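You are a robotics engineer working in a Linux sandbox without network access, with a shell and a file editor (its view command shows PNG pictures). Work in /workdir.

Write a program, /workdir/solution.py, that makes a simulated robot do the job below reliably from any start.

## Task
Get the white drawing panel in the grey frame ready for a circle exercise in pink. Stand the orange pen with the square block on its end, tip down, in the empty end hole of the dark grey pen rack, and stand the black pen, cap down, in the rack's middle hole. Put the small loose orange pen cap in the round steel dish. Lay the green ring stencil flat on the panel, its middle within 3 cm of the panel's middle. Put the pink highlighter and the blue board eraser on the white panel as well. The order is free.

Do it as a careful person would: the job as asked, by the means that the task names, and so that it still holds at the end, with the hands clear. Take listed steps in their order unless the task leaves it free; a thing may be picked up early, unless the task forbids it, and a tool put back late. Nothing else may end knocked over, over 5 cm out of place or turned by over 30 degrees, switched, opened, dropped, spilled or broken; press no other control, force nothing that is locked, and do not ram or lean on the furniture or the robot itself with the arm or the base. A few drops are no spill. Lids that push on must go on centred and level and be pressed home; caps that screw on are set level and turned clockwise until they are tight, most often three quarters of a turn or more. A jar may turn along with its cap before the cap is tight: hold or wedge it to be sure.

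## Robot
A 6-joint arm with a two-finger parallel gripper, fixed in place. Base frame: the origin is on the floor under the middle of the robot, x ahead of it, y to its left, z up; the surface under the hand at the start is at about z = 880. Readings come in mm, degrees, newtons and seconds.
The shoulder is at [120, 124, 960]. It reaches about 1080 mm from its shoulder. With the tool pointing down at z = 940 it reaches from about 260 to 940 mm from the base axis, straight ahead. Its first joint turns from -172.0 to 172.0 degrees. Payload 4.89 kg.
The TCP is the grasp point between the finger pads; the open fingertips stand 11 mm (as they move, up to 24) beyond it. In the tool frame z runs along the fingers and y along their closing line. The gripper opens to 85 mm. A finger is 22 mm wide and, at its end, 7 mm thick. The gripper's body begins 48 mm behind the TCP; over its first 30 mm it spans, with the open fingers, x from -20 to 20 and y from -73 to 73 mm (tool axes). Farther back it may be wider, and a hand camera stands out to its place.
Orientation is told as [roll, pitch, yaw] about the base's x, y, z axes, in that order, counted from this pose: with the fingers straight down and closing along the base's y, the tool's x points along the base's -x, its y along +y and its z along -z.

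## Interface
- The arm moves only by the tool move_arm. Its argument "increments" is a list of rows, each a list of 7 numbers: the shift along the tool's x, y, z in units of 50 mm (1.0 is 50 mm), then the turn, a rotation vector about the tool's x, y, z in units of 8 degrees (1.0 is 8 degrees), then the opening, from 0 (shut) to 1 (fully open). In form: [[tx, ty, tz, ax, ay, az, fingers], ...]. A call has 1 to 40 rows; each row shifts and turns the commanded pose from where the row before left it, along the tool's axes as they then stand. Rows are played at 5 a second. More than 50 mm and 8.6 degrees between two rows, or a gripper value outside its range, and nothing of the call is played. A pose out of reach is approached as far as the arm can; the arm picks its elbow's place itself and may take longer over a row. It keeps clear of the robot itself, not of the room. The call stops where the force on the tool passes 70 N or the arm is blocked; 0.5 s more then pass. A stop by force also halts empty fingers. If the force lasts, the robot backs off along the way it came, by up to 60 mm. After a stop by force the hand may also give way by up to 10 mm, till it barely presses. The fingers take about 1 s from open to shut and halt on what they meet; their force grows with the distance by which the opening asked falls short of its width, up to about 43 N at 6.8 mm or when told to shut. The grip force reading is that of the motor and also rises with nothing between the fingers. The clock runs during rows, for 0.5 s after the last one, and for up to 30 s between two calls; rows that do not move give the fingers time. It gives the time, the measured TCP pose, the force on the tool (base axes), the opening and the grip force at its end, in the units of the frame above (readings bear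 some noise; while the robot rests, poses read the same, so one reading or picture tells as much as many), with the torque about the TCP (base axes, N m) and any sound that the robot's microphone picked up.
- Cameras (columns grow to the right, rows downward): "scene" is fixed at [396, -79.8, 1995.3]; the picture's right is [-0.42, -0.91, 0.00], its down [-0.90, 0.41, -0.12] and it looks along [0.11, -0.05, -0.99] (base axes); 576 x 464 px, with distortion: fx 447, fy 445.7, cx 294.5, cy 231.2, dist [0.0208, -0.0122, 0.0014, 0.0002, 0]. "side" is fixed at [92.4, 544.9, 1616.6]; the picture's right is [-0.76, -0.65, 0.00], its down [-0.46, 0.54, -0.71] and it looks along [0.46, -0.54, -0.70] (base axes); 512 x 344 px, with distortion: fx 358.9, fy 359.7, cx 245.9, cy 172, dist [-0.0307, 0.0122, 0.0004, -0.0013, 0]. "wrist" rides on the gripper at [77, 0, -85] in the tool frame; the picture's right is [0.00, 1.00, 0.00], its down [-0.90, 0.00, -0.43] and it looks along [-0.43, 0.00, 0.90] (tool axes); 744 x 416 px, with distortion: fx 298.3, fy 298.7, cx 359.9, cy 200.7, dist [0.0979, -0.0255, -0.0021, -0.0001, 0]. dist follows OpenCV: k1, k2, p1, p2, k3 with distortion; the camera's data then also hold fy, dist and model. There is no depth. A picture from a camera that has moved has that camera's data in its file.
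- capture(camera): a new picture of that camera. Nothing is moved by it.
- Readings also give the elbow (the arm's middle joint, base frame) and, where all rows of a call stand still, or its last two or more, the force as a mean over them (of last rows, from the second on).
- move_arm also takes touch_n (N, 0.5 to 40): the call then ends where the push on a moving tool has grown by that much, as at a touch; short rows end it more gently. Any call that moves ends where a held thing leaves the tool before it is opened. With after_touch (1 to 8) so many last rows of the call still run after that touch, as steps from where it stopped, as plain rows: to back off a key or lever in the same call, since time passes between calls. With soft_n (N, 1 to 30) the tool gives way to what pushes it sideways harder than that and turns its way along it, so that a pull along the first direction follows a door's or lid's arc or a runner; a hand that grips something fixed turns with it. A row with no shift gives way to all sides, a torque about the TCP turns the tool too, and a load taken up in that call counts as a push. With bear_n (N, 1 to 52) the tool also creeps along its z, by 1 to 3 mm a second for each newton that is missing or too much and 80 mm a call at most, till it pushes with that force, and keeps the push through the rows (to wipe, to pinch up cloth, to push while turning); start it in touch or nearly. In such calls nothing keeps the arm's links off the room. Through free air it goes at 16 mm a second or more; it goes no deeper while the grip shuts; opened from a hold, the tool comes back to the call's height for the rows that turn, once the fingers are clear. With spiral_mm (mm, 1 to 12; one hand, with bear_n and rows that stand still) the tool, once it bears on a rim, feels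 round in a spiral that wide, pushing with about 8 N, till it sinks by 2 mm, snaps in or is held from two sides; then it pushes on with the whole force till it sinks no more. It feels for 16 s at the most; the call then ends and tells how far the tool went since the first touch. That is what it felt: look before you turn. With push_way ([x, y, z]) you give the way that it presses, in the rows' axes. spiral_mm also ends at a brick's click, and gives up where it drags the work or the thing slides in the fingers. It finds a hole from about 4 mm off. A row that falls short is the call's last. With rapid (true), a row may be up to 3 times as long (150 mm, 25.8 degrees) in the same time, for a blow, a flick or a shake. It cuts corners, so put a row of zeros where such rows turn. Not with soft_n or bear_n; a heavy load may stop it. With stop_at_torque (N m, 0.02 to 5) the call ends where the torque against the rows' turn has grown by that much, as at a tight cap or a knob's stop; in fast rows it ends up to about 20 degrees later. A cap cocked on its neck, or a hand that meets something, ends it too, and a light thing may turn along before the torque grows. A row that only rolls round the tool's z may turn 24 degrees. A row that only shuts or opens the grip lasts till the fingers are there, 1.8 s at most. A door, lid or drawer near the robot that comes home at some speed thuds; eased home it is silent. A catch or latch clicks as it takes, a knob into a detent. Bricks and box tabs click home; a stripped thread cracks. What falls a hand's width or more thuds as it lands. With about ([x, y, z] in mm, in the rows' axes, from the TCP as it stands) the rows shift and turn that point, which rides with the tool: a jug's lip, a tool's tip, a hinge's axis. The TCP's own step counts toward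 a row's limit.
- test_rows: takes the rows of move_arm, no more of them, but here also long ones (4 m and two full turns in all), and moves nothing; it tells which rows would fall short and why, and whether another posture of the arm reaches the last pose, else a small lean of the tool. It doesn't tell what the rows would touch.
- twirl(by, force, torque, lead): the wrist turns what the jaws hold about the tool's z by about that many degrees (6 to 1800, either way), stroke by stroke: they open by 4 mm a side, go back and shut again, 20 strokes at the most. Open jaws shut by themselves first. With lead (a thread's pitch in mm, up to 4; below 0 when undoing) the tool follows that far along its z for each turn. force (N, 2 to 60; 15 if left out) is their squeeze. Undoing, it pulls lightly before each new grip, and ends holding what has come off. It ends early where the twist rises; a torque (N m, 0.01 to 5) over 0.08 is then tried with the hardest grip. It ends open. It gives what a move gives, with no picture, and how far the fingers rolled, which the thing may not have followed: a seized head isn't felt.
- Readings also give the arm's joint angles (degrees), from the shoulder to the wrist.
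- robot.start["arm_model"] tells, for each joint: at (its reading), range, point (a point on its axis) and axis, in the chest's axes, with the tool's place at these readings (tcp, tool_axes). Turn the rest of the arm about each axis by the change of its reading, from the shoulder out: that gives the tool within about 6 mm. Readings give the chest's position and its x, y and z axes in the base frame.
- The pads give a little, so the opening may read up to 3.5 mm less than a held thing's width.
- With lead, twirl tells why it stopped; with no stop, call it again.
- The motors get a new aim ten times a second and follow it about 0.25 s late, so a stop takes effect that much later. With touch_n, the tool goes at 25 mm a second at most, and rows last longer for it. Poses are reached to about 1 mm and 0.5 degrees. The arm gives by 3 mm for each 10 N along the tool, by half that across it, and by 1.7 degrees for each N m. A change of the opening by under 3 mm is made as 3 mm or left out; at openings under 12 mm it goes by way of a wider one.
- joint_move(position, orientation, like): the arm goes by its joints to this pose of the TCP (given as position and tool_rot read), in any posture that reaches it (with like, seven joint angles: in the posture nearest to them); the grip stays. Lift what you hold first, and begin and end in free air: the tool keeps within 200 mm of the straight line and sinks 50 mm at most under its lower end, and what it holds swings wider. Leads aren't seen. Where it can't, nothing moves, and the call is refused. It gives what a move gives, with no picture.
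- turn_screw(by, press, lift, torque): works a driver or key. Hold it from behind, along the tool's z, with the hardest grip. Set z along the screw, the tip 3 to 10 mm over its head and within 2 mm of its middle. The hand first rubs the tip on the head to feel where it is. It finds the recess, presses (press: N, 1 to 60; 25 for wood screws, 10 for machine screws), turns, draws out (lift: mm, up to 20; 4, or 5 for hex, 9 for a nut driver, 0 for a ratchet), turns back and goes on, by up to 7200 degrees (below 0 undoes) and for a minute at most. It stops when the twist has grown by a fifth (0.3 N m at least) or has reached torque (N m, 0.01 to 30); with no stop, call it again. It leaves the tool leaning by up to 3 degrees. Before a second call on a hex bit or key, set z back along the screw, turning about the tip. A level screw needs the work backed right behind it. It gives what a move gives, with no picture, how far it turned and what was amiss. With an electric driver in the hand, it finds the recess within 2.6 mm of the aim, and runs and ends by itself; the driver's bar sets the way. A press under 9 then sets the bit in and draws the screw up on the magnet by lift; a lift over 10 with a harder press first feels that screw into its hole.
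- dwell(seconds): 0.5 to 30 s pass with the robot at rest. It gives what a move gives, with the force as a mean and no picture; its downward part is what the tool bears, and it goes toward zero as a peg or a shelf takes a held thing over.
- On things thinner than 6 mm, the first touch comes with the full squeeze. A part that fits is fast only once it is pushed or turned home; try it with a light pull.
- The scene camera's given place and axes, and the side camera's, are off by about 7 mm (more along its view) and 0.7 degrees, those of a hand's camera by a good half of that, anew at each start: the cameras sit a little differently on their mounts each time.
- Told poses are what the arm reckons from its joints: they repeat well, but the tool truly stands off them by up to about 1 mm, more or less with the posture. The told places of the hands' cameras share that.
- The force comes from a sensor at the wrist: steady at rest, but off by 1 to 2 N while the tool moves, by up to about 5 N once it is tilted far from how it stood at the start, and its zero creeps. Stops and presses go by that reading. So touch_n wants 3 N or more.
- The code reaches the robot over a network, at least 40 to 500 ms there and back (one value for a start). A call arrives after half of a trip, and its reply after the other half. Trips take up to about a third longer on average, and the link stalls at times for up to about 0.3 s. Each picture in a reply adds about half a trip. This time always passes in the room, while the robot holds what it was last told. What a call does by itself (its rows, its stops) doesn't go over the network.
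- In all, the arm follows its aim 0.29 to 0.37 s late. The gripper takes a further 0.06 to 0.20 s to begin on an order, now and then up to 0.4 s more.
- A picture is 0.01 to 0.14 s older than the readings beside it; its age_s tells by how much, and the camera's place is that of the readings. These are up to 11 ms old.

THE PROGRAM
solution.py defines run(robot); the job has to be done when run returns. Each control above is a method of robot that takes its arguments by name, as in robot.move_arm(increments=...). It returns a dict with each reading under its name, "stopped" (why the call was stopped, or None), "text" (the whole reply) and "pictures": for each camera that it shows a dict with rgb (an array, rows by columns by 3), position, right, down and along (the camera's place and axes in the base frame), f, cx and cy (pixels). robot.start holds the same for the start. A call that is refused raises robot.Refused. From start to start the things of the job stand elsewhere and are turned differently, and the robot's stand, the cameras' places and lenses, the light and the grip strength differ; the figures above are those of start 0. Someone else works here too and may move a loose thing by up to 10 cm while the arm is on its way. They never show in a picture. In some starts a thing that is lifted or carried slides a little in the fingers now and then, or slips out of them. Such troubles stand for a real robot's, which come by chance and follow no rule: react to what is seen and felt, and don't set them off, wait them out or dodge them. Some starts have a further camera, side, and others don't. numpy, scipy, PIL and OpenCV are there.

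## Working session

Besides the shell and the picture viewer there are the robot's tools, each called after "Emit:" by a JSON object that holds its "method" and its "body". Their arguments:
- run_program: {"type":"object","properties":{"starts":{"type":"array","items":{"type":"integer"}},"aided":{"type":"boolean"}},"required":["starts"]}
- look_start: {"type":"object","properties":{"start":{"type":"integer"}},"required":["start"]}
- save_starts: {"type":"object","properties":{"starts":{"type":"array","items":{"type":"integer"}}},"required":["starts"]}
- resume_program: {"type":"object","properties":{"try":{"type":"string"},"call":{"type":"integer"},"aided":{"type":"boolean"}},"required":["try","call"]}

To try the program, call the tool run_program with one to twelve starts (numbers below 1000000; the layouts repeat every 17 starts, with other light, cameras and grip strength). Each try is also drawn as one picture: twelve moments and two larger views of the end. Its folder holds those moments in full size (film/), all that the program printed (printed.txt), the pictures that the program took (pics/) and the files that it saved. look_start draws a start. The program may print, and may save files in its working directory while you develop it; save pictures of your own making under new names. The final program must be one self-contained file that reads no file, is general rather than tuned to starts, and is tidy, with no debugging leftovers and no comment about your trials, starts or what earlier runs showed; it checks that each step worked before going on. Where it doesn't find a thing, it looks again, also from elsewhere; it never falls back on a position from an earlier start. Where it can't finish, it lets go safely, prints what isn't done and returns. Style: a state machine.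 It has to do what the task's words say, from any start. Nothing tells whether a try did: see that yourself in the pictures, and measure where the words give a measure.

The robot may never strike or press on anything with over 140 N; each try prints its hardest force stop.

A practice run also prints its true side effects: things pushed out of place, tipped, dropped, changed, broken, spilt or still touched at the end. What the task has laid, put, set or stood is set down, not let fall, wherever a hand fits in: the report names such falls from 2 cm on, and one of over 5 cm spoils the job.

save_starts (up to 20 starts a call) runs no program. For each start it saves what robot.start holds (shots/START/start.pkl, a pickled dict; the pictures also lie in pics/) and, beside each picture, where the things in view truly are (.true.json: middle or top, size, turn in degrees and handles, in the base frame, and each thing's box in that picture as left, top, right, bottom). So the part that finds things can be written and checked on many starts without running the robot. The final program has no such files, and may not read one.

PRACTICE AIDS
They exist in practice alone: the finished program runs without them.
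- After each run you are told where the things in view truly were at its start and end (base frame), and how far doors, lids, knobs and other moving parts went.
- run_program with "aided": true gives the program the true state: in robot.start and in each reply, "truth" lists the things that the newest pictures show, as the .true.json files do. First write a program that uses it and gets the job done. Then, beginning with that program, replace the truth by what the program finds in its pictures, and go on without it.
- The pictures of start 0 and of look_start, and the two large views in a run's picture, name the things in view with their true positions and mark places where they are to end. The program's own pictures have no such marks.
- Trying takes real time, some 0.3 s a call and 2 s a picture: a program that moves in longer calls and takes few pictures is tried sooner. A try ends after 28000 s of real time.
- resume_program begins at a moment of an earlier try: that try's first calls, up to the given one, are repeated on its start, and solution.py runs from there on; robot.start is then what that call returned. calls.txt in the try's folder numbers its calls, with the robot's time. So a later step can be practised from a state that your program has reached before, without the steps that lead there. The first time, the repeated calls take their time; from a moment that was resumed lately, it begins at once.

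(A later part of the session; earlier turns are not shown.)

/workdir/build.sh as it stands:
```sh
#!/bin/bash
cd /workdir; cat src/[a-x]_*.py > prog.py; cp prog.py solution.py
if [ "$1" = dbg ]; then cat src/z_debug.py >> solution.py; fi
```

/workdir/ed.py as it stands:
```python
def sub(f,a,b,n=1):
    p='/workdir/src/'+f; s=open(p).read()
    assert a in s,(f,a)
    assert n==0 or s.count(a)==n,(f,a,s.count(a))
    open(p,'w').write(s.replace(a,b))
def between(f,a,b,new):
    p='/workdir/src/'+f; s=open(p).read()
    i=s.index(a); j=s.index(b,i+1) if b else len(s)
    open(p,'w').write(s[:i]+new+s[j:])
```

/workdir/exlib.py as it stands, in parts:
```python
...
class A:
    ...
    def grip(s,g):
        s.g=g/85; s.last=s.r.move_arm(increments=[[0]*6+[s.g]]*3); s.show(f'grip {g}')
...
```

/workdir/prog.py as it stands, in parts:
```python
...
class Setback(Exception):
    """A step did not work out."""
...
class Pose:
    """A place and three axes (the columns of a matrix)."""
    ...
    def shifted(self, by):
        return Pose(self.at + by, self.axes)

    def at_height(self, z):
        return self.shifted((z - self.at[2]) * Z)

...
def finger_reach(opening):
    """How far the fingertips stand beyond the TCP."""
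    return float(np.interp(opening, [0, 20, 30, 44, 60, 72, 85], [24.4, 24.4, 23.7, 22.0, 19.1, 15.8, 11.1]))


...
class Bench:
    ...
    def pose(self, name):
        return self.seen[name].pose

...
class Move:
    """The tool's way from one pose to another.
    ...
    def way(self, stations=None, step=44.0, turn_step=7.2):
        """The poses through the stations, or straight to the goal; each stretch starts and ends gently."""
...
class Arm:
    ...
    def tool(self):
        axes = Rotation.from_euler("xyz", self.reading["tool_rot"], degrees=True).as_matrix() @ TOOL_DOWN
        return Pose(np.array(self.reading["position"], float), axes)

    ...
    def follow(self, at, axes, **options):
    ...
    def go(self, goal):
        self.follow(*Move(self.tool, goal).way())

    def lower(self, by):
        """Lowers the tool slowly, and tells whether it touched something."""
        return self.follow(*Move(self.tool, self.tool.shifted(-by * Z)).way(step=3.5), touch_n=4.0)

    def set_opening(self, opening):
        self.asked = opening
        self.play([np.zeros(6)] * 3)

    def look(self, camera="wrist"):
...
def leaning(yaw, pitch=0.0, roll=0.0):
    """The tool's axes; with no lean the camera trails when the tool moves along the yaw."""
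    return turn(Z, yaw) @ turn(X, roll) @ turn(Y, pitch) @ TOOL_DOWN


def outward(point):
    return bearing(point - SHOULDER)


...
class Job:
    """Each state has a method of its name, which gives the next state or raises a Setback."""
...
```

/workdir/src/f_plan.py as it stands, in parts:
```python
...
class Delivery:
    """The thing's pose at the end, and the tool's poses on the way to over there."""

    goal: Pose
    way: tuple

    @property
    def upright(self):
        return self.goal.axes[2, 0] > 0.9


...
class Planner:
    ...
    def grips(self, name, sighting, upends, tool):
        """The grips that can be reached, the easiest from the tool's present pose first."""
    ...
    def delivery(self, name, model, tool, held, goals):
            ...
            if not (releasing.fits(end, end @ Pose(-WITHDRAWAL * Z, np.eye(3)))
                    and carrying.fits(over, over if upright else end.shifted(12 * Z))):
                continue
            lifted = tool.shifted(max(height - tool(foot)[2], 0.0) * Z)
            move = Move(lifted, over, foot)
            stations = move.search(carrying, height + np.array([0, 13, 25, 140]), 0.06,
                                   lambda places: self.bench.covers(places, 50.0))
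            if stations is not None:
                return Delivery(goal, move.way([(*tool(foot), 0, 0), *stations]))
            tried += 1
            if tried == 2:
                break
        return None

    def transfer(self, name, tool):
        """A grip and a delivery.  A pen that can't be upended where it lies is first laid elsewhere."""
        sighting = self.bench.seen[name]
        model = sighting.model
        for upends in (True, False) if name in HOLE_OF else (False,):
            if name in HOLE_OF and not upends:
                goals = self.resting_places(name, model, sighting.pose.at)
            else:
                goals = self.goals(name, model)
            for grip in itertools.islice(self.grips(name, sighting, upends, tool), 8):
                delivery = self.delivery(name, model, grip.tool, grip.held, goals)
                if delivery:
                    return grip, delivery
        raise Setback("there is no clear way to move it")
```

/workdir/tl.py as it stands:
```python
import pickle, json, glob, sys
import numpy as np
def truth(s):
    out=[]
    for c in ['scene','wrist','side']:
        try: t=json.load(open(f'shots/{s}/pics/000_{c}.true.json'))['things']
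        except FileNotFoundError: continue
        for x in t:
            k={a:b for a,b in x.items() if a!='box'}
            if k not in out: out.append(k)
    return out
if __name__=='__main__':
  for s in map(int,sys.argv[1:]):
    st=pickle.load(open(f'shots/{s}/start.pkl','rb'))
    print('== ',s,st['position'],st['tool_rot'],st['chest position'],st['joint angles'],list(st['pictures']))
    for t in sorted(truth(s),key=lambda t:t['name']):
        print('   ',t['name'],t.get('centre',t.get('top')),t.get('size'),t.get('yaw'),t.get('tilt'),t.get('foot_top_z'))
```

```bash
cd /workdir && export OMP_NUM_THREADS=1 OPENBLAS_NUM_THREADS=1; python - <<'E'
from ed import *
sub('f_plan.py','''    way: tuple

''','''    way: tuple
    low: bool

''')
sub('f_plan.py','''return Delivery(goal, move.way([(*tool(foot), 0, 0), *stations]))''','''low = stations[:, 2].max() < max(arrival, height + 25) + 1
                return Delivery(goal, move.way([(*tool(foot), 0, 0), *stations], step=32.0), low)''')
sub('f_plan.py','''            for grip in itertools.islice(self.grips(name, sighting, upends, tool), 8):
                delivery = self.delivery(name, model, grip.tool, grip.held, goals)
                if delivery:
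                    return grip, delivery
        raise Setback("there is no clear way to move it")''','''            for grip in itertools.islice(self.grips(name, sighting, upends, tool), 8):
                delivery = self.delivery(name, model, grip.tool, grip.held, goals)
                if delivery and delivery.low:
                    return grip, delivery
                if delivery:
                    over_the_top.append((grip, delivery))
        if not over_the_top:
            raise Setback("there is no clear way to move it")
        return over_the_top[0]''')
sub('f_plan.py','''        model = sighting.model
        for upends''','''        model, over_the_top = sighting.model, []
        for upends''')
E
./build.sh dbg; python t_plan.py 7 | cut -c1-130
```

```text
== 7
   cap          rows 12/6/12 lean [  0.   0. -42.] gap 1.5 off 0 h 51/51 goal [-376.   61.   28.] yaw 15 t=0.5
   black pen    rows 8/12/49 lean [ 45.   0. -45.] gap 0.0 off 12 h 33/110 goal [-258. -324.   78.] yaw -180 t=2.9
   orange pen   rows 35/9/18 lean [  0.   0. -28.] gap 7.5 off 56 h 31/31 goal [-300. -100.    9.] yaw -10 t=0.3
   orange pen   rows 10/16/33 lean [ 45.   0. -55.] gap 2.0 off 37 h 98/110 goal [-258. -240.   74.] yaw -30 t=1.9
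   eraser       rows 5/18/21 lean [   0.    0. -157.] gap 5.0 off 0 h 36/36 goal [ 0. 80. 19.] yaw 0 t=0.3
   highlighter  rows 13/18/21 lean [   0.    0. -155.] gap 1.5 off 0 h 36/36 goal [  0. -90.  14.] yaw 0 t=0.3
   ring         rows 20/14/36 lean [ 12.   0. -93.] gap 0.0 off -0 h 17/17 goal [0. 0. 6.] yaw 0 t=2.9
```

Emit:
{"method": "run_program", "body": {"starts": [1,3,6,7], "aided": true}}

```text
start 1: the program ran to its end; ended at 384 s after 155 calls; force stops 0; side effects: none; picture: runs/013_start1/film.png
truly, at the start (base frame, mm): pen middle [809.0, 117.0, 894.0], turned 107.0 degrees; pen rack first hole top [540.0, -216.0, 886.0], turned -90.0 degrees; worn pen middle [432.0, -72.0, 886.0], turned -90.0 degrees; pen rack third hole top [540.0, -300.0, 886.0], turned -90.0 degrees; pen cap middle [540.0, 19.0, 893.0], turned -90.0 degrees; steel parts dish middle [555.0, 199.0, 901.0], turned -93.0 degrees; circle stencil middle [504.0, -662.0, 881.0], turned -152.0 degrees; white drawing panel top [798.0, 24.0, 885.0], turned -90.0 degrees; highlighter middle [736.0, -252.0, 888.0], turned -63.0 degrees; board eraser middle [936.0, -243.0, 894.0], turned -41.0 degrees; pen middle [540.0, -384.0, 961.0], turned -93.0 degrees; pen middle [540.0, -342.0, 961.0], turned -88.0 degrees; pen middle [540.0, -258.0, 961.0], turned -86.0 degrees; pen rack middle [540.0, -300.0, 914.0], turned -90.0 degrees; light knob middle [354.0, -370.0, 785.0], turned to 90.0 degrees (shut 0.0, open 90.0); main switch middle [356.0, -270.0, 785.0], turned to 90.0 degrees (shut 0.0, open 90.0)
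truly, at the end (base frame, mm): pen middle [537.0, -219.0, 954.0], turned 91.0 degrees; pen rack first hole top [540.0, -216.0, 886.0], turned -90.0 degrees; worn pen middle [539.0, -300.0, 961.0], turned -69.0 degrees; pen rack third hole top [540.0, -300.0, 886.0], turned -90.0 degrees; pen cap middle [557.0, 201.0, 907.0], turned -77.0 degrees; steel parts dish middle [555.0, 199.0, 901.0], turned -93.0 degrees; circle stencil middle [799.0, 23.0, 886.0], turned -96.0 degrees; white drawing panel top [798.0, 24.0, 885.0], turned -90.0 degrees; highlighter middle [796.0, -67.0, 893.0], turned 0.0 degrees; board eraser middle [798.0, 113.0, 899.0], turned 0.0 degrees; pen middle [540.0, -258.0, 961.0], turned -86.0 degrees; wavy front clamp lever middle [691.0, 215.0, 894.0], turned to -0.0 degrees (shut 0.0, open 90.0); white drawing panel middle [798.0, 17.0, 884.0], turned -90.0 degrees; wavy contour stand middle [719.0, 246.0, 1019.0], turned -135.0 degrees; drawing frame middle [800.0, 25.0, 883.0], turned -90.0 degrees; pen middle [540.0, -342.0, 961.0], turned -88.0 degrees
truly, parts that move: light knob turns from 0 (shut) to 90 (open) degrees: 90 at the start, 90 to 90 on the way, 90 at the end; main switch turns from 0 (shut) to 90 (open) degrees: 90 at the start, 90 to 90 on the way, 90 at the end; wavy front clamp lever turns from 0 (shut) to 90 (open) degrees: -0 at the start, -0 to -0 on the way, -0 at the end; wavy rear clamp lever turns from 0 (shut) to 90 (open) degrees: -0 at the start, -0 to -0 on the way, -0 at the end; spiral front clamp lever turns from 0 (shut) to 90 (open) degrees: -0 at the start, -0 to -0 on the way, -0 at the end; pen drawer slides from 0 (shut) to 400 (open) mm: 0 at the start, 0 to 0 on the way, 0 at the end; spiral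 rear clamp lever turns from 0 (shut) to 90 (open) degrees: -0 at the start, -0 to -0 on the way, -0 at the end; emergency stop slides from 0 (shut) to 8 (open) mm: 0 at the start, 0 to 0 on the way, 0 at the end

start 3: the program ran to its end; ended at 457 s after 195 calls; force stops 0; side effects: none; picture: runs/013_start3/film.png
truly, at the start (base frame, mm): pen middle [759.0, 167.0, 894.0], turned 107.0 degrees; pen rack first hole top [490.0, -166.0, 886.0], turned -90.0 degrees; worn pen middle [382.0, -22.0, 886.0], turned -90.0 degrees; pen cap middle [490.0, 69.0, 893.0], turned -90.0 degrees; steel parts dish middle [465.0, 423.0, 901.0], turned -31.0 degrees; circle stencil middle [395.0, -512.0, 881.0], turned -57.0 degrees; white drawing panel top [748.0, 74.0, 885.0], turned -90.0 degrees; highlighter middle [660.0, -239.0, 888.0], turned 177.0 degrees; board eraser middle [822.0, -196.0, 894.0], turned -47.0 degrees; wavy contour stand middle [669.0, 296.0, 1019.0], turned -135.0 degrees; wavy front clamp lever middle [640.0, 265.0, 894.0], turned to -0.0 degrees (shut 0.0, open 90.0); white drawing panel middle [748.0, 68.0, 884.0], turned -90.0 degrees; pen middle [490.0, -208.0, 961.0], turned -86.0 degrees; drawing frame middle [750.0, 75.0, 883.0], turned -90.0 degrees; pen cap middle [319.0, -23.0, 885.0], turned -90.0 degrees; wavy rear clamp lever middle [690.0, 315.0, 894.0], turned to -0.0 degrees (shut 0.0, open 90.0)
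truly, at the end (base frame, mm): pen middle [487.0, -165.0, 954.0], turned 90.0 degrees; pen rack first hole top [490.0, -166.0, 886.0], turned -90.0 degrees; worn pen middle [487.0, -249.0, 961.0], turned -69.0 degrees; pen rack third hole top [490.0, -250.0, 886.0], turned -90.0 degrees; pen cap middle [463.0, 423.0, 907.0], turned -55.0 degrees; steel parts dish middle [465.0, 423.0, 901.0], turned -31.0 degrees; circle stencil middle [750.0, 75.0, 886.0], turned 7.0 degrees; white drawing panel top [748.0, 74.0, 885.0], turned -90.0 degrees; highlighter middle [752.0, -15.0, 893.0], turned 179.0 degrees; board eraser middle [751.0, 166.0, 899.0], turned 0.0 degrees; pen middle [490.0, -208.0, 961.0], turned -86.0 degrees; pen middle [490.0, -292.0, 961.0], turned -88.0 degrees; pen rack middle [490.0, -250.0, 914.0], turned -90.0 degrees; white drawing panel middle [748.0, 68.0, 884.0], turned -90.0 degrees; drawing frame middle [750.0, 75.0, 883.0], turned -90.0 degrees; pen cap middle [488.0, -250.0, 899.0], turned -69.0 degrees
truly, parts that move: wavy front clamp lever turns from 0 (shut) to 90 (open) degrees: -0 at the start, -0 to -0 on the way, -0 at the end; wavy rear clamp lever turns from 0 (shut) to 90 (open) degrees: -0 at the start, -0 to -0 on the way, -0 at the end; main switch turns from 0 (shut) to 90 (open) degrees: 90 at the start, 90 to 90 on the way, 90 at the end; light knob turns from 0 (shut) to 90 (open) degrees: 90 at the start, 90 to 90 on the way, 90 at the end; spiral front clamp lever turns from 0 (shut) to 90 (open) degrees: -0 at the start, -0 to -0 on the way, -0 at the end; reset button slides from 0 (shut) to 4 (open) mm: -0 at the start, -0 to -0 on the way, -0 at the end; pen drawer slides from 0 (shut) to 400 (open) mm: 0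 at the start, 0 to 0 on the way, 0 at the end; spiral rear clamp lever turns from 0 (shut) to 90 (open) degrees: -0 at the start, -0 to -0 on the way, -0 at the end
ring, grasp: the fingers are 67 mm apart
ring, carry: stopped in row 6: the held thing left the tool; the commanded pose is now the measured one

start 6: the program ran to its end; ended at 731 s after 272 calls; force stops 0; side effects: none; picture: runs/013_start6/film.png
truly, at the start (base frame, mm): pen middle [690.0, -525.0, 894.0], turned 62.0 degrees; pen rack first hole top [265.0, -570.0, 886.0], turned -135.0 degrees; worn pen middle [290.0, -391.0, 886.0], turned -135.0 degrees; pen cap middle [431.0, -403.0, 893.0], turned -135.0 degrees; steel parts dish middle [680.0, -193.0, 901.0], turned 44.0 degrees; circle stencil middle [57.0, -756.0, 881.0], turned 44.0 degrees; white drawing panel top [617.0, -583.0, 885.0], turned -135.0 degrees; highlighter middle [423.0, -802.0, 888.0], turned 170.0 degrees; board eraser middle [235.0, -799.0, 894.0], turned -7.0 degrees; pen middle [146.0, -689.0, 961.0], turned -138.0 degrees; pen middle [175.0, -659.0, 961.0], turned -133.0 degrees; pen middle [235.0, -600.0, 961.0], turned -131.0 degrees; pen rack middle [205.0, -629.0, 914.0], turned -135.0 degrees; light knob middle [25.0, -548.0, 785.0], turned to 90.0 degrees (shut 0.0, open 90.0)
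truly, at the end (base frame, mm): pen middle [262.0, -568.0, 954.0], turned 32.0 degrees; pen rack first hole top [265.0, -570.0, 886.0], turned -135.0 degrees; worn pen middle [309.0, -418.0, 886.0], turned -149.0 degrees; pen cap middle [681.0, -194.0, 907.0], turned -102.0 degrees; steel parts dish middle [680.0, -193.0, 901.0], turned 44.0 degrees; circle stencil middle [618.0, -585.0, 886.0], turned 89.0 degrees; white drawing panel top [617.0, -583.0, 885.0], turned -135.0 degrees; highlighter middle [679.0, -533.0, 893.0], turned 135.0 degrees; board eraser middle [562.0, -642.0, 899.0], turned -45.0 degrees
truly, parts that move: light knob turns from 0 (shut) to 90 (open) degrees: 90 at the start, 90 to 90 on the way, 90 at the end; wavy front clamp lever turns from 0 (shut) to 90 (open) degrees: -0 at the start, -0 to -0 on the way, -0 at the end; wavy rear clamp lever turns from 0 (shut) to 90 (open) degrees: -0 at the start, -0 to -0 on the way, -0 at the end; main switch turns from 0 (shut) to 90 (open) degrees: 90 at the start, 90 to 90 on the way, 90 at the end; spiral front clamp lever turns from 0 (shut) to 90 (open) degrees: -0 at the start, -0 to -0 on the way, -0 at the end; spiral rear clamp lever turns from 0 (shut) to 90 (open) degrees: -0 at the start, -0 to -0 on the way, -0 at the end; pen drawer slides from 0 (shut) to 400 (open) mm: 0 at the start, 0 to 0 on the way, 0 at the end; wand switch slides from 0 (shut) to 8 (open) mm: 0 at the start, 0 to 0 on the way, 0 at the end
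NOT done: stand the black pen in the rack's middle hole

start 7: the program ran to its end; ended at 618 s after 213 calls; force stops 0; side effects: none; picture: runs/013_start7/film.png
truly, at the start (base frame, mm): pen middle [655.0, -419.0, 894.0], turned 62.0 degrees; pen rack first hole top [229.0, -464.0, 886.0], turned -135.0 degrees; worn pen middle [254.0, -285.0, 886.0], turned -135.0 degrees; pen rack third hole top [170.0, -523.0, 886.0], turned -135.0 degrees; pen cap middle [396.0, -297.0, 893.0], turned -135.0 degrees; steel parts dish middle [358.0, -167.0, 901.0], turned -118.0 degrees; circle stencil middle [28.0, -608.0, 881.0], turned -136.0 degrees; white drawing panel top [581.0, -476.0, 885.0], turned -135.0 degrees; highlighter middle [304.0, -790.0, 888.0], turned -155.0 degrees; board eraser middle [273.0, -607.0, 894.0], turned 23.0 degrees; pen middle [199.0, -494.0, 961.0], turned -131.0 degrees; pen middle [140.0, -553.0, 961.0], turned -133.0 degrees; pen rack middle [170.0, -523.0, 914.0], turned -135.0 degrees; pen middle [110.0, -583.0, 961.0], turned -138.0 degrees; pen cap middle [210.0, -242.0, 885.0], turned -135.0 degrees; white drawing panel middle [577.0, -481.0, 884.0], turned -135.0 degrees
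truly, at the end (base frame, mm): pen middle [232.0, -463.0, 954.0], turned 15.0 degrees; pen rack first hole top [229.0, -464.0, 886.0], turned -135.0 degrees; worn pen middle [171.0, -524.0, 961.0], turned 65.0 degrees; pen cap middle [358.0, -166.0, 907.0], turned -123.0 degrees; steel parts dish middle [358.0, -167.0, 901.0], turned -118.0 degrees; circle stencil middle [585.0, -477.0, 886.0], turned -110.0 degrees; white drawing panel top [581.0, -476.0, 885.0], turned -135.0 degrees; highlighter middle [517.0, -537.0, 893.0], turned -45.0 degrees; board eraser middle [641.0, -420.0, 899.0], turned 135.0 degrees; wavy contour stand middle [682.0, -263.0, 1019.0], turned -180.0 degrees; wavy front clamp lever middle [641.0, -265.0, 894.0], turned to -0.0 degrees (shut 0.0, open 90.0); wavy rear clamp lever middle [711.0, -265.0, 894.0], turned to -0.0 degrees (shut 0.0, open 90.0); spiral contour stand middle [788.0, -299.0, 1029.0], turned -180.0 degrees
truly, parts that move: wavy front clamp lever turns from 0 (shut) to 90 (open) degrees: -0 at the start, -0 to -0 on the way, -0 at the end; wavy rear clamp lever turns from 0 (shut) to 90 (open) degrees: -0 at the start, -0 to -0 on the way, -0 at the end; main switch turns from 0 (shut) to 90 (open) degrees: 90 at the start, 90 to 90 on the way, 90 at the end; spiral front clamp lever turns from 0 (shut) to 90 (open) degrees: -0 at the start, -0 to -0 on the way, -0 at the end; pen drawer slides from 0 (shut) to 400 (open) mm: 0 at the start, 0 to 0 on the way, 0 at the end; spiral rear clamp lever turns from 0 (shut) to 90 (open) degrees: -0 at the start, -0 to -0 on the way, -0 at the end; wand switch slides from 0 (shut) to 8 (open) mm: 0 at the start, 0 to 0 on the way, 0 at the end
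ring, carry: stopped in row 3: the held thing left the tool; the commanded pose is now the measured one
ring, carry: stopped in row 4: the held thing left the tool; the commanded pose is now the measured one
ring, carry: stopped in row 5: the held thing left the tool; the commanded pose is now the measured one
ring, carry: stopped in row 19: the held thing left the tool; the commanded pose is now the measured one
```

```bash
cd /workdir && cat > lg.sh <<'E'
#!/bin/bash
# lg.sh run name  -> the part of the log about one thing
awk -v n="$2" '/^[A-Z_]+ /&&!/^PRINT/{on=index($0,n)>0} on' runs/$1/log.txt | sed -e 's/stopped in row \([0-9]*\): the force.*/TOUCH/' -e 's/; the commanded pose.*//' -e 's/\.0\([],]\)/\1/g' -e 's/array//g' -e 's/np.float64//g' -e 's/^ *//' | cut -c1-190
E
chmod +x lg.sh; ./lg.sh 013_start3 ring | grep -v "n=[0-9]* \[.*o=85" | head -70; echo =====; ./lg.sh 013_start7 ring | grep -A8 "^GRASP" | grep -v "^--" | head -70
```

```text
FIND ring
PIC 39 wrist t=349.7
search ring r=224 0.2s [(0.99, [395, -510, 883], 0)] true-est [-0.3 -2.4 -2.5]
APPROACH ring
plan 1.6s (([ 395.3, -509.6,  898.3]), ([   0.,    0., -100.]), 0, 'goal', ([749.7,  76.1, 888.5]), 34)
PIC 40 wrist t=353.9
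search ring r=130 0.2s [(0.99, [396, -511, 883], 0)] true-est [-1.4 -1.3 -2.5]
plan 1.6s (([ 396.4, -510.7,  898.3]), ([   0.,    0., -100.]), 0, 'goal', ([749.7,  76.1, 888.5]), 34)
GRASP ring
mv t=357.1 n=3 [394.9, -509.1, 1002.7] [0, 0.1, -56.6] F[-0.1, 0, -0.4] o=82.5/82 g=0.0  
mv t=358.8 n=5 [396.9, -510.7, 934.6] [0, 0.1, -56.6] F[-0.1, -0.4, 0.6] o=82.5/82 g=0.1  
mv t=362.6 n=17 touch [396.7, -510.8, 891.2] [0.1, 0.1, -56.6] F[-0.8, -0.1, 1.6] o=82.5/82 g=0.1 TOUCH
mv t=365.2 n=3 [397, -511.4, 896.1] [0.1, 0.1, -56.6] F[-1.5, 1.2, 11.4] o=66.9/68 g=5.3  
PRINT ring, grasp: the fingers are 67 mm apart
RECOVER ring
mv t=366.3 n=2 [397, -511.4, 896.1] [0.1, 0.1, -56.6] F[-1.6, 1.5, 11.2] o=66.9/68 g=5.3  
mv t=368.8 n=3 [396.9, -511.3, 896.8] [0.1, 0.1, -56.6] F[0.1, -1, 0.4] o=78.8/79 g=0.0  
mv t=370.7 n=6 [397, -511.3, 991.4] [0.1, 0.1, -56.6] F[-0.2, -0.1, 0.6] o=78.8/79 g=0.0  
FIND ring
PIC 41 wrist t=374.3
search ring r=224 0.2s [(0.99, [351, -461, 883], 0)] true-est [-1.1 -2.6 -2.5]
APPROACH ring
plan 0.5s (([ 351.1, -461.4,  898.3]), ([   0.,    0., -100.]), 0, 'goal', ([749.7,  76.1, 888.5]), 33)
PIC 42 wrist t=377.3
search ring r=130 0.2s [(0.99, [351, -462, 883], 0)] true-est [-1.3 -1.7 -2.5]
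plan 0.5s (([ 351.3, -462.3,  898.3]), ([   0.,    0., -100.]), 0, 'goal', ([749.7,  76.1, 888.5]), 33)
GRASP ring
mv t=379.5 n=3 [351.6, -461, 1002.5] [0.1, 0, -57.8] F[-1, -0.1, 0.7] o=82.5/82 g=0.1  
mv t=381.2 n=5 [351.2, -462.6, 934.6] [0.1, 0, -57.8] F[-0.4, -0.3, 0.7] o=82.5/82 g=0.0  
mv t=385.0 n=17 touch [351.5, -462.9, 891.1] [0.1, 0, -57.8] F[-0.5, 0, 1.2] o=82.5/82 g=0.4 TOUCH
mv t=386.9 n=3 [351.4, -463.1, 894.9] [0.1, 0, -57.8] F[-1, 1.4, 10.5] o=71.9/68 g=17.1  
CARRY ring
mv t=388.4 n=34 [357.7, -391.7, 914.8] [-0.1, -0.3, -52.5] F[-0.2, -0.5, 0] o=68.4/68 g=0.2 stopped in row 6: the held thing left the tool
PRINT ring, carry: stopped in row 6: the held thing left the tool
RECOVER ring
mv t=389.5 n=2 [357.8, -391.5, 914.9] [-0.1, -0.3, -52.5] F[-0.4, -0.7, 0.4] o=68.4/68 g=0.0  
mv t=391.0 n=3 [357.8, -391.6, 914.9] [-0.1, -0.3, -52.5] F[-0.5, -0.7, 0.5] o=80.3/80 g=0.0  
mv t=392.9 n=6 [357.6, -390.8, 1009.6] [-0.1, -0.3, -52.5] F[-0.8, 0.2, 0] o=80.3/80 g=0.1  
FIND ring
PIC 43 wrist t=396.5
search ring r=224 0.2s [(0.98, [358, -435, 883], 0)] true-est [-0.6 -3.  -2.5]
APPROACH ring
plan 0.5s (([ 357.6, -435. ,  898.3]), ([   0.,    0., -100.]), 0, 'goal', ([749.7,  76.1, 888.5]), 32)
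PIC 44 wrist t=399.8
search ring r=130 0.2s [(1, [359, -437, 883], 0)] true-est [-1.7 -1.2 -2.5]
plan 0.5s (([ 358.7, -436.8,  898.3]), ([   0.,    0., -100.]), 0, 'goal', ([749.7,  76.1, 888.5]), 32)
GRASP ring
mv t=401.9 n=3 [357.6, -434.9, 1002.9] [0, 0.2, -55.5] F[-0.7, 0.4, 0.3] o=82.5/82 g=0.0  
mv t=403.6 n=5 [359, -436.7, 933.6] [0, 0.2, -55.5] F[-0.4, 0, 0.3] o=82.5/82 g=0.0  
mv t=407.3 n=17 touch [359, -437.2, 891.2] [0, 0.2, -55.4] F[-1.1, 0.6, 2.1] o=82.5/82 g=0.2 TOUCH
mv t=409.2 n=3 [359.2, -436.9, 895.1] [0.1, 0.1, -55.5] F[-0.4, 1.7, 10.2] o=71.3/68 g=17.0  
CARRY ring
mv t=416.5 n=33 [750.3, 75.4, 914.6] [0, 0, -0.4] F[-0.6, 0, 0.5] o=71.3/68 g=17.3  
SET_DOWN ring
mv t=418.7 n=9 touch [750.4, 75.5, 900.1] [0, 0, -0.4] F[-0.6, -0.5, 0.4] o=71.3/68 g=17.9 TOUCH
RELEASE ring
mv t=420.3 n=3 [750.4, 75.5, 900.1] [0, 0, -0.4] F[-0.8, -0.2, 0.6] o=84.0/83 g=0.1  
mv t=422.2 n=6 [750.3, 75.6, 994.4] [0, 0, -0.4] F[-0.3, -0.2, 0.5] o=84.0/83 g=0.1  
mv t=423.6 n=3 [750.3, 75.6, 994.4] [0, 0, -0.4] F[-0.3, -0.4, 0.6] o=84.0/85 g=0.2  
FIND ring
mv t=425.9 n=8 [638.7, 62.5, 1079] [0.1, -25.4, 6.3] F[-0.9, -0.1, -0.4] o=84.0/85 g=0.0  
PIC 45 wrist t=425.9
search ring r=224 0.2s [(0.99, [749, 77, 888], 0)] true-est [ 1.4 -2.1 -2.5]
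CHOOSE ring
FIND ring
mv t=452.3 n=5 [636.9, 64.1, 1078] [0, -25.3, 5.9] F[-0.5, -0.1, 0] o=84.0/85 g=0.0  
PIC 51 wrist t=452.3
search ring r=224 0.2s [(0.99, [749, 77, 888], 0)] true-est [ 1.2 -1.8 -2.5]
CHOOSE ring
FINISH ring
=====
GRASP ring
mv t=411.9 n=3 [27.5, -632.8, 1000.6] [-0.2, 11.8, -93.3] F[-0.7, 0.5, 0.1] o=82.5/82 g=0.0  
mv t=414.0 n=5 [29.3, -611.1, 933.9] [0.4, 12, -92.8] F[-0.5, -0.2, 0.1] o=82.5/82 g=0.0  
mv t=418.0 n=17 touch [29.5, -611.2, 893.7] [0.2, 12, -92.8] F[0.5, -0.3, 1.6] o=82.5/82 g=0.8 TOUCH
mv t=424.5 n=3 [28.5, -612, 897.6] [0, 11.7, -92.8] F[-2, 0.7, 7.6] o=70.8/68 g=4.5  
CARRY ring
mv t=425.9 n=37 [32.6, -617.2, 914.5] [0.2, 12, -92.7] F[-0.9, 0.1, -0.8] o=68.5/68 g=0.0 stopped in row 3: the held thing left the tool
PRINT ring, carry: stopped in row 3: the held thing left the tool
RECOVER ring
GRASP ring
mv t=449.1 n=3 [28.8, -631.9, 1000.9] [0, 11.9, -92.6] F[-0.5, 0.6, 0.1] o=82.5/82 g=0.0  
mv t=451.1 n=5 [30.1, -610, 933.6] [0, 12, -93.1] F[-0.6, 0.7, 0.4] o=82.5/82 g=0.0  
mv t=455.0 n=17 touch [29.7, -610.8, 894] [0, 12, -93.1] F[-0.6, 0.3, 1.1] o=82.5/82 g=0.6 TOUCH
mv t=461.5 n=3 [30.9, -611.7, 897.9] [0, 11.7, -93] F[3.4, 0, 8.2] o=70.5/68 g=4.2  
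CARRY ring
mv t=463.0 n=37 [35.7, -619.6, 914.1] [-0.4, 12, -92.6] F[-1.5, 0.9, -0.2] o=68.5/68 g=0.1 stopped in row 4: the held thing left the tool
PRINT ring, carry: stopped in row 4: the held thing left the tool
RECOVER ring
GRASP ring
mv t=487.6 n=3 [30.3, -604.7, 1000.4] [0.1, 0.1, -3] F[-0.7, 0.7, 0.2] o=82.5/82 g=0.0  
mv t=489.7 n=5 [30.4, -604.4, 932] [0.1, 0.1, -3] F[-0.1, 0.7, -0.1] o=82.0/82 g=0.1  
mv t=493.7 n=17 touch [30.3, -604.7, 891.8] [0.1, 0.1, -3] F[-0.6, 1.5, 1.7] o=82.5/82 g=0.2 TOUCH
mv t=496.3 n=3 [30.2, -605, 895.5] [0, 0, -3] F[-0.1, 2, 9.3] o=72.0/68 g=19.6  
CARRY ring
mv t=498.1 n=38 [30.4, -647.1, 913] [0.2, 0.1, -3] F[-0.7, 0.8, -0.5] o=67.5/68 g=0.0 stopped in row 5: the held thing left the tool
PRINT ring, carry: stopped in row 5: the held thing left the tool
RECOVER ring
GRASP ring
mv t=525.9 n=3 [30.4, -604.3, 1000.5] [-0.2, 0, -2.8] F[-0.6, 1.2, -0.1] o=82.5/82 g=0.1  
mv t=528.0 n=5 [30.7, -603, 932.5] [-0.1, 0, -2.8] F[-0.8, 0.7, 0] o=82.5/82 g=0.1  
mv t=531.9 n=17 touch [31, -602.8, 891.5] [0, 0, -2.8] F[-0.6, 1, 0.9] o=82.5/82 g=0.1 TOUCH
mv t=534.5 n=3 [30.8, -602.9, 895.6] [0, 0, -2.8] F[0, 2.2, 9.4] o=72.0/68 g=19.4  
CARRY ring
mv t=539.2 n=38 [254.5, -673, 912.5] [-0.1, -0.1, -17.6] F[-0.8, 0.5, -0.6] o=68.0/68 g=0.1 stopped in row 19: the held thing left the tool
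PRINT ring, carry: stopped in row 19: the held thing left the tool
RECOVER ring
GRASP ring
mv t=557.6 n=3 [214.5, -716.3, 1000.5] [-0.1, -0.1, -77.8] F[-0.2, 0.8, -0.4] o=82.0/82 g=0.1  
mv t=559.6 n=5 [214.1, -717.5, 931.8] [-0.1, -0.1, -77.8] F[-0.6, 0.6, 0] o=82.0/82 g=0.0  
mv t=563.5 n=17 touch [213.8, -718.2, 891.8] [-0.1, -0.1, -77.8] F[-1.1, 0.7, 0.6] o=82.5/82 g=0.7 TOUCH
mv t=566.1 n=3 [214.4, -718, 895.7] [0.1, -0.1, -77.8] F[-0.6, 1.6, 8.3] o=71.5/68 g=19.9  
CARRY ring
mv t=572.4 n=26 [584.5, -477.7, 913.4] [0.2, -0.1, -45.1] F[-1.3, 0.7, -0.8] o=71.5/68 g=18.5  
SET_DOWN ring
mv t=574.8 n=10 touch [584.6, -477.6, 901] [0.1, -0.1, -45.1] F[-0.2, 0.2, 0.9] o=71.5/68 g=19.2 TOUCH
```

```bash
cd /workdir && cat > ex_ring.py <<'E'

def run(robot):
    job = Job(robot); arm = job.arm
    LOG = open("log.txt", "w")
    def say(*a): LOG.write(" ".join(map(str, a)) + "\n"); LOG.flush()
    def where():
        arm.look()
        t = [t for t in arm.reading["truth"] if t["name"] == "circle stencil"]
        return np.array(t[0]["centre"]) if t else None
    T = {t["name"]: t for t in robot.start["truth"]}
    ring = np.array(T["circle stencil"]["centre"]); home = ring.copy()
    yaw = outward(ring)
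    rng = np.random.default_rng(1)
    arm.go(Pose(ring + 250 * Z, leaning(yaw)))
    for rep in range(REPS):
      for name, opening, squeeze, off, press in VARIANTS:
        y = yaw + rng.uniform(-25, 25)
        arm.go(Pose(ring * (1, 1, 0) + 1000 * Z, leaning(y)))
        r = where()
        if r is None: say("gone"); return
        ring = r
        axes = leaning(y); at = ring + axes[:, 1] * off + np.append(rng.normal(0, 1, 2), 0)
        arm.set_opening(opening)
        arm.go(Pose(at, axes).at_height(880 + finger_reach(opening) + 8))
        arm.follow(*Move(arm.tool, arm.tool.shifted(-20 * Z)).way(step=3.5), touch_n=4.0)
        z0 = arm.tool.at[2]
        if press: arm.go(arm.tool.shifted(-press * Z))
        arm.set_opening(squeeze)
        d = arm.reading; info = f"{name:10s} z={z0:.1f}/{arm.tool.at[2]:.1f} o={d['opening']} g={d['grasp_force']} Fz={d['contact_force'][2]}"
        t0 = d["time"]; res = "held"
        try:
            arm.follow(*Move(arm.tool, arm.tool.shifted(17 * Z)).way(step=5))
            info += f" up: o={arm.opening} g={arm.reading['grasp_force']}"
            top = arm.tool.at[2]; o0 = arm.opening
            for k in range(3):
                for target in (home + (-10, 110, 0) if False else home + (15, -90, 0), home + (0, 0, 0)):
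                    arm.follow(*Move(arm.tool, Pose(target + axes[:, 1] * off, axes).at_height(top)).way(step=32))
            info += f" end: o={arm.opening} g={arm.reading['grasp_force']}"
            r = where(); res = "held" if r is not None and r[2] > 886 else "NOT HELD"
            info += f" ringz={r[2] - (arm.tool.at[2] - finger_reach(arm.opening)):.1f}"
            arm.lower(30)
        except Setback as e:
            res = f"LOST after {arm.reading['time'] - t0:.1f}s"
        say(res, info)
        arm.set_opening(opening)
        arm.go(arm.tool.at_height(1000)); arm.set_opening(85); ring = arm.tool.at
E
cp prog.py solution.py; cat ex_ring.py >> solution.py; cat >> solution.py <<'E'
REPS = 4
VARIANTS = [("dia68", 82, 68, 0, 0), ("dia70", 82, 70, 0, 0), ("dia68 77", 77, 68, 0, 0), ("dia68 press", 82, 68, 0, 4), ("wall9", 24, 9, 30.5, 0), ("wall9 press", 24, 9, 30.5, 5), ("inside34", 18, 34, 0, 2)]
E
```

```text
(no output)
```

Emit:
{"method": "run_program", "body": {"starts": [0,2], "aided": true}}

```text
start 0: the program crashed; ended at 769 s after 399 calls; force stops 0; side effects: stencil is still touched; picture: runs/014_start0/film.png
truly, at the start (base frame, mm): pen middle [809.0, 167.0, 894.0], turned 107.0 degrees; pen rack first hole top [540.0, -166.0, 886.0], turned -90.0 degrees; worn pen middle [432.0, -22.0, 886.0], turned -90.0 degrees; pen cap middle [540.0, 69.0, 893.0], turned -90.0 degrees; steel parts dish middle [440.0, 237.0, 901.0], turned -44.0 degrees; circle stencil middle [397.0, -478.0, 881.0], turned 43.0 degrees; white drawing panel top [798.0, 74.0, 885.0], turned -90.0 degrees; highlighter middle [857.0, -358.0, 888.0], turned 56.0 degrees; board eraser middle [674.0, -170.0, 894.0], turned 165.0 degrees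; pen middle [540.0, -208.0, 961.0], turned -86.0 degrees; pen middle [540.0, -292.0, 961.0], turned -88.0 degrees; pen rack middle [540.0, -250.0, 914.0], turned -90.0 degrees; pen middle [540.0, -334.0, 961.0], turned -93.0 degrees; pen cap middle [369.0, -23.0, 885.0], turned -90.0 degrees; white drawing panel middle [798.0, 67.0, 884.0], turned -90.0 degrees; drawing frame middle [800.0, 75.0, 883.0], turned -90.0 degrees
truly, at the end (base frame, mm): pen middle [809.0, 167.0, 894.0], turned 107.0 degrees; pen rack first hole top [540.0, -166.0, 886.0], turned -90.0 degrees; worn pen middle [432.0, -22.0, 886.0], turned -90.0 degrees; pen cap middle [540.0, 69.0, 893.0], turned -90.0 degrees; steel parts dish middle [440.0, 237.0, 901.0], turned -44.0 degrees; circle stencil middle [401.0, -475.0, 881.0], turned 135.0 degrees; white drawing panel top [798.0, 74.0, 885.0], turned -90.0 degrees; highlighter middle [857.0, -358.0, 888.0], turned 56.0 degrees; board eraser middle [674.0, -170.0, 894.0], turned 165.0 degrees; pen middle [540.0, -334.0, 961.0], turned -93.0 degrees; light knob middle [355.0, -320.0, 785.0], turned to 90.0 degrees (shut 0.0, open 90.0); pen middle [540.0, -292.0, 961.0], turned -88.0 degrees; emergency stop middle [340.0, -620.0, 785.0], slid to 0.0 (shut 0.0, open 8.0); pen rack middle [540.0, -250.0, 914.0], turned -90.0 degrees; main switch middle [356.0, -220.0, 785.0], turned to 90.0 degrees (shut 0.0, open 90.0); ruler middle [672.0, -578.0, 882.0], turned -88.0 degrees
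truly, parts that move: emergency stop slides from 0 (shut) to 8 (open) mm: 0 at the start, 0 to 0 on the way, 0 at the end; light knob turns from 0 (shut) to 90 (open) degrees: 90 at the start, 90 to 90 on the way, 90 at the end; main switch turns from 0 (shut) to 90 (open) degrees: 90 at the start, 90 to 90 on the way, 90 at the end; wand switch slides from 0 (shut) to 8 (open) mm: 0 at the start, 0 to 0 on the way, 0 at the end
Traceback (most recent call last):
  File "solution.py", line 1488, in run
    arm.set_opening(squeeze)
    ~~~~~~~~~~~~~~~^^^^^^^^^
  File "solution.py", line 927, in set_opening
    self.play([np.zeros(6)] * 3)
    ~~~~~~~~~^^^^^^^^^^^^^^^^^^^
  File "solution.py", line 900, in play
    raise Setback(stopped)
<run_path>.Setback: stopped in row 3: the held thing left the tool; the commanded pose is now the measured one

start 2: the program crashed; ended at 31 s after 16 calls; force stops 0; side effects: stencil on the floor; picture: runs/014_start2/film.png
truly, at the start (base frame, mm): pen middle [859.0, 167.0, 894.0], turned 107.0 degrees; pen rack first hole top [590.0, -166.0, 886.0], turned -90.0 degrees; worn pen middle [482.0, -22.0, 886.0], turned -90.0 degrees; pen rack third hole top [590.0, -250.0, 886.0], turned -90.0 degrees; pen cap middle [590.0, 69.0, 893.0], turned -90.0 degrees; steel parts dish middle [491.0, 251.0, 901.0], turned 4.0 degrees; circle stencil middle [544.0, -630.0, 881.0], turned 70.0 degrees; white drawing panel top [848.0, 74.0, 885.0], turned -90.0 degrees; highlighter middle [859.0, -160.0, 888.0], turned 14.0 degrees; board eraser middle [875.0, -318.0, 894.0], turned -29.0 degrees; pen cap middle [419.0, -23.0, 885.0], turned -90.0 degrees
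truly, at the end (base frame, mm): pen middle [859.0, 167.0, 894.0], turned 107.0 degrees; worn pen middle [482.0, -22.0, 886.0], turned -90.0 degrees; pen rack third hole top [590.0, -250.0, 886.0], turned -90.0 degrees; pen cap middle [590.0, 69.0, 893.0], turned -90.0 degrees; steel parts dish middle [491.0, 251.0, 901.0], turned 4.0 degrees; circle stencil middle [682.0, -1294.0, 1.0], turned -69.0 degrees; white drawing panel top [848.0, 74.0, 885.0], turned -90.0 degrees; highlighter middle [859.0, -160.0, 888.0], turned 14.0 degrees; board eraser middle [875.0, -318.0, 894.0], turned -29.0 degrees; ruler middle [722.0, -578.0, 882.0], turned -88.0 degrees; reset button middle [409.0, -510.0, 785.0], slid to -0.0 (shut 0.0, open 4.0); loop wand middle [868.0, -593.0, 890.0], turned 90.0 degrees; pen middle [590.0, -334.0, 961.0], turned -93.0 degrees; cube pallet middle [955.0, -612.0, 886.0], turned -90.0 degrees; pen middle [590.0, -292.0, 961.0], turned -88.0 degrees; cube middle [976.0, -654.0, 897.0], turned -89.0 degrees
truly, parts that move: reset button slides from 0 (shut) to 4 (open) mm: -0 at the start, -0 to -0 on the way, -0 at the end; light knob turns from 0 (shut) to 90 (open) degrees: 90 at the start, 90 to 90 on the way, 90 at the end
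Traceback (most recent call last):
  File "solution.py", line 1484, in run
    arm.go(Pose(at, axes).at_height(880 + finger_reach(opening) + 8))
    ~~~~~~^^^^^^^^^^^^^^^^^^^^^^^^^^^^^^^^^^^^^^^^^^^^^^^^^^^^^^^^^^^
  File "solution.py", line 919, in go
    self.follow(*Move(self.tool, goal).way())
    ~~~~~~~~~~~^^^^^^^^^^^^^^^^^^^^^^^^^^^^^^
  File "solution.py", line 915, in follow
    raise Setback("the arm fell short of a pose")
<run_path>.Setback: the arm fell short of a pose
```

```bash
cd /workdir && sort -k2,3 -s runs/014_start0/log.txt; echo; cat runs/014_start2/log.txt; cat runs/014_start2/calls.txt | tr '\n' ';'
```

```text
NOT HELD inside34   z=904.5/905.6 o=34.5 g=0.2 Fz=2.8 up: o=34.5 g=0.1 end: o=34.5 g=0.0 ringz=-15.7
NOT HELD inside34   z=904.4/905.6 o=34.5 g=0.4 Fz=3.5 up: o=34.5 g=0.0 end: o=34.5 g=0.1 ringz=-16.1
NOT HELD inside34   z=904.6/905.7 o=33.9 g=0.2 Fz=3.8 up: o=33.9 g=0.0 end: o=33.9 g=0.1 ringz=-16.0
LOST after 1.3s wall9      z=904.2/906.5 o=7.2 g=0.1 Fz=7.3
LOST after 1.5s dia70      z=892.2/896.1 o=71.9 g=20.3 Fz=10.6
LOST after 1.6s wall9 press z=904.2/904.5 o=13.3 g=20.3 Fz=11.1
LOST after 10.7s wall9      z=904.2/904.7 o=13.3 g=19.9 Fz=1.3 up: o=13.3 g=19.7
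LOST after 2.1s dia68 press z=892.3/895.9 o=71.9 g=16.2 Fz=19.4
LOST after 2.2s dia70      z=892.2/896.2 o=71.6 g=20.2 Fz=10.4
LOST after 6.0s wall9 press z=904.0/904.4 o=13.3 g=20.5 Fz=11.7 up: o=13.3 g=21.2
LOST after 6.3s dia70      z=892.6/896.1 o=71.9 g=18.6 Fz=13.1 up: o=71.9 g=18.3
LOST after 6.3s dia68 77   z=894.3/896.3 o=71.6 g=21.1 Fz=4.7 up: o=71.6 g=20.1
LOST after 6.6s wall9      z=904.2/904.6 o=13.3 g=21.2 Fz=0.7 up: o=13.3 g=21.8
held dia68      z=892.4/896.1 o=71.3 g=17.3 Fz=10.0 up: o=71.3 g=16.0 end: o=71.3 g=17.0 ringz=1.3
held dia68      z=892.4/896.2 o=71.3 g=16.6 Fz=9.6 up: o=71.3 g=20.8 end: o=71.3 g=20.4 ringz=1.3
held dia68      z=892.5/896.2 o=71.3 g=19.7 Fz=11.3 up: o=71.3 g=19.0 end: o=71.3 g=19.1 ringz=0.8
held dia68      z=893.1/895.9 o=71.6 g=16.2 Fz=13.6 up: o=71.6 g=20.4 end: o=71.6 g=20.5 ringz=0.8
held dia68 77   z=894.1/896.1 o=71.6 g=17.0 Fz=5.4 up: o=71.3 g=16.4 end: o=71.3 g=16.2 ringz=0.7
held dia68 77   z=894.4/896.1 o=71.6 g=16.5 Fz=5.9 up: o=71.6 g=21.0 end: o=71.6 g=21.0 ringz=0.8
held dia68 77   z=894.2/896.3 o=71.6 g=16.7 Fz=5.9 up: o=71.6 g=20.1 end: o=71.6 g=20.5 ringz=0.8
held dia68 press z=892.5/896.0 o=71.9 g=20.0 Fz=21.3 up: o=71.9 g=18.7 end: o=71.9 g=18.4 ringz=0.9
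held dia68 press z=892.1/896.1 o=71.6 g=19.1 Fz=17.4 up: o=71.6 g=18.7 end: o=71.6 g=18.9 ringz=0.9
held dia68 press z=892.4/896.0 o=71.6 g=17.8 Fz=22.0 up: o=71.6 g=16.9 end: o=71.6 g=16.9 ringz=1.5
held dia70      z=892.0/895.9 o=71.6 g=20.3 Fz=11.1 up: o=71.6 g=19.9 end: o=71.6 g=19.8 ringz=1.2
held wall9 press z=904.2/904.5 o=13.3 g=21.0 Fz=12.0 up: o=13.3 g=21.0 end: o=13.3 g=20.9 ringz=1.6

LOST after 4.6s dia68      z=893.3/897.0 o=72.0 g=17.4 Fz=7.9 up: o=72.0 g=17.6
1 5.5 s move_arm;2 7.8 s move_arm;3 8.0 s capture;4 9.7 s move_arm;5 11.7 s move_arm;6 13.5 s move_arm;7 15.6 s move_arm;8 17.9 s move_arm;9 20.2 s move_arm;10 21.9 s move_arm;11 24.0 s move_arm;12 25.5 s move_arm;13 27.8 s move_arm;14 28.0 s capture;15 29.7 s move_arm;16 30.8 s move_arm;
```

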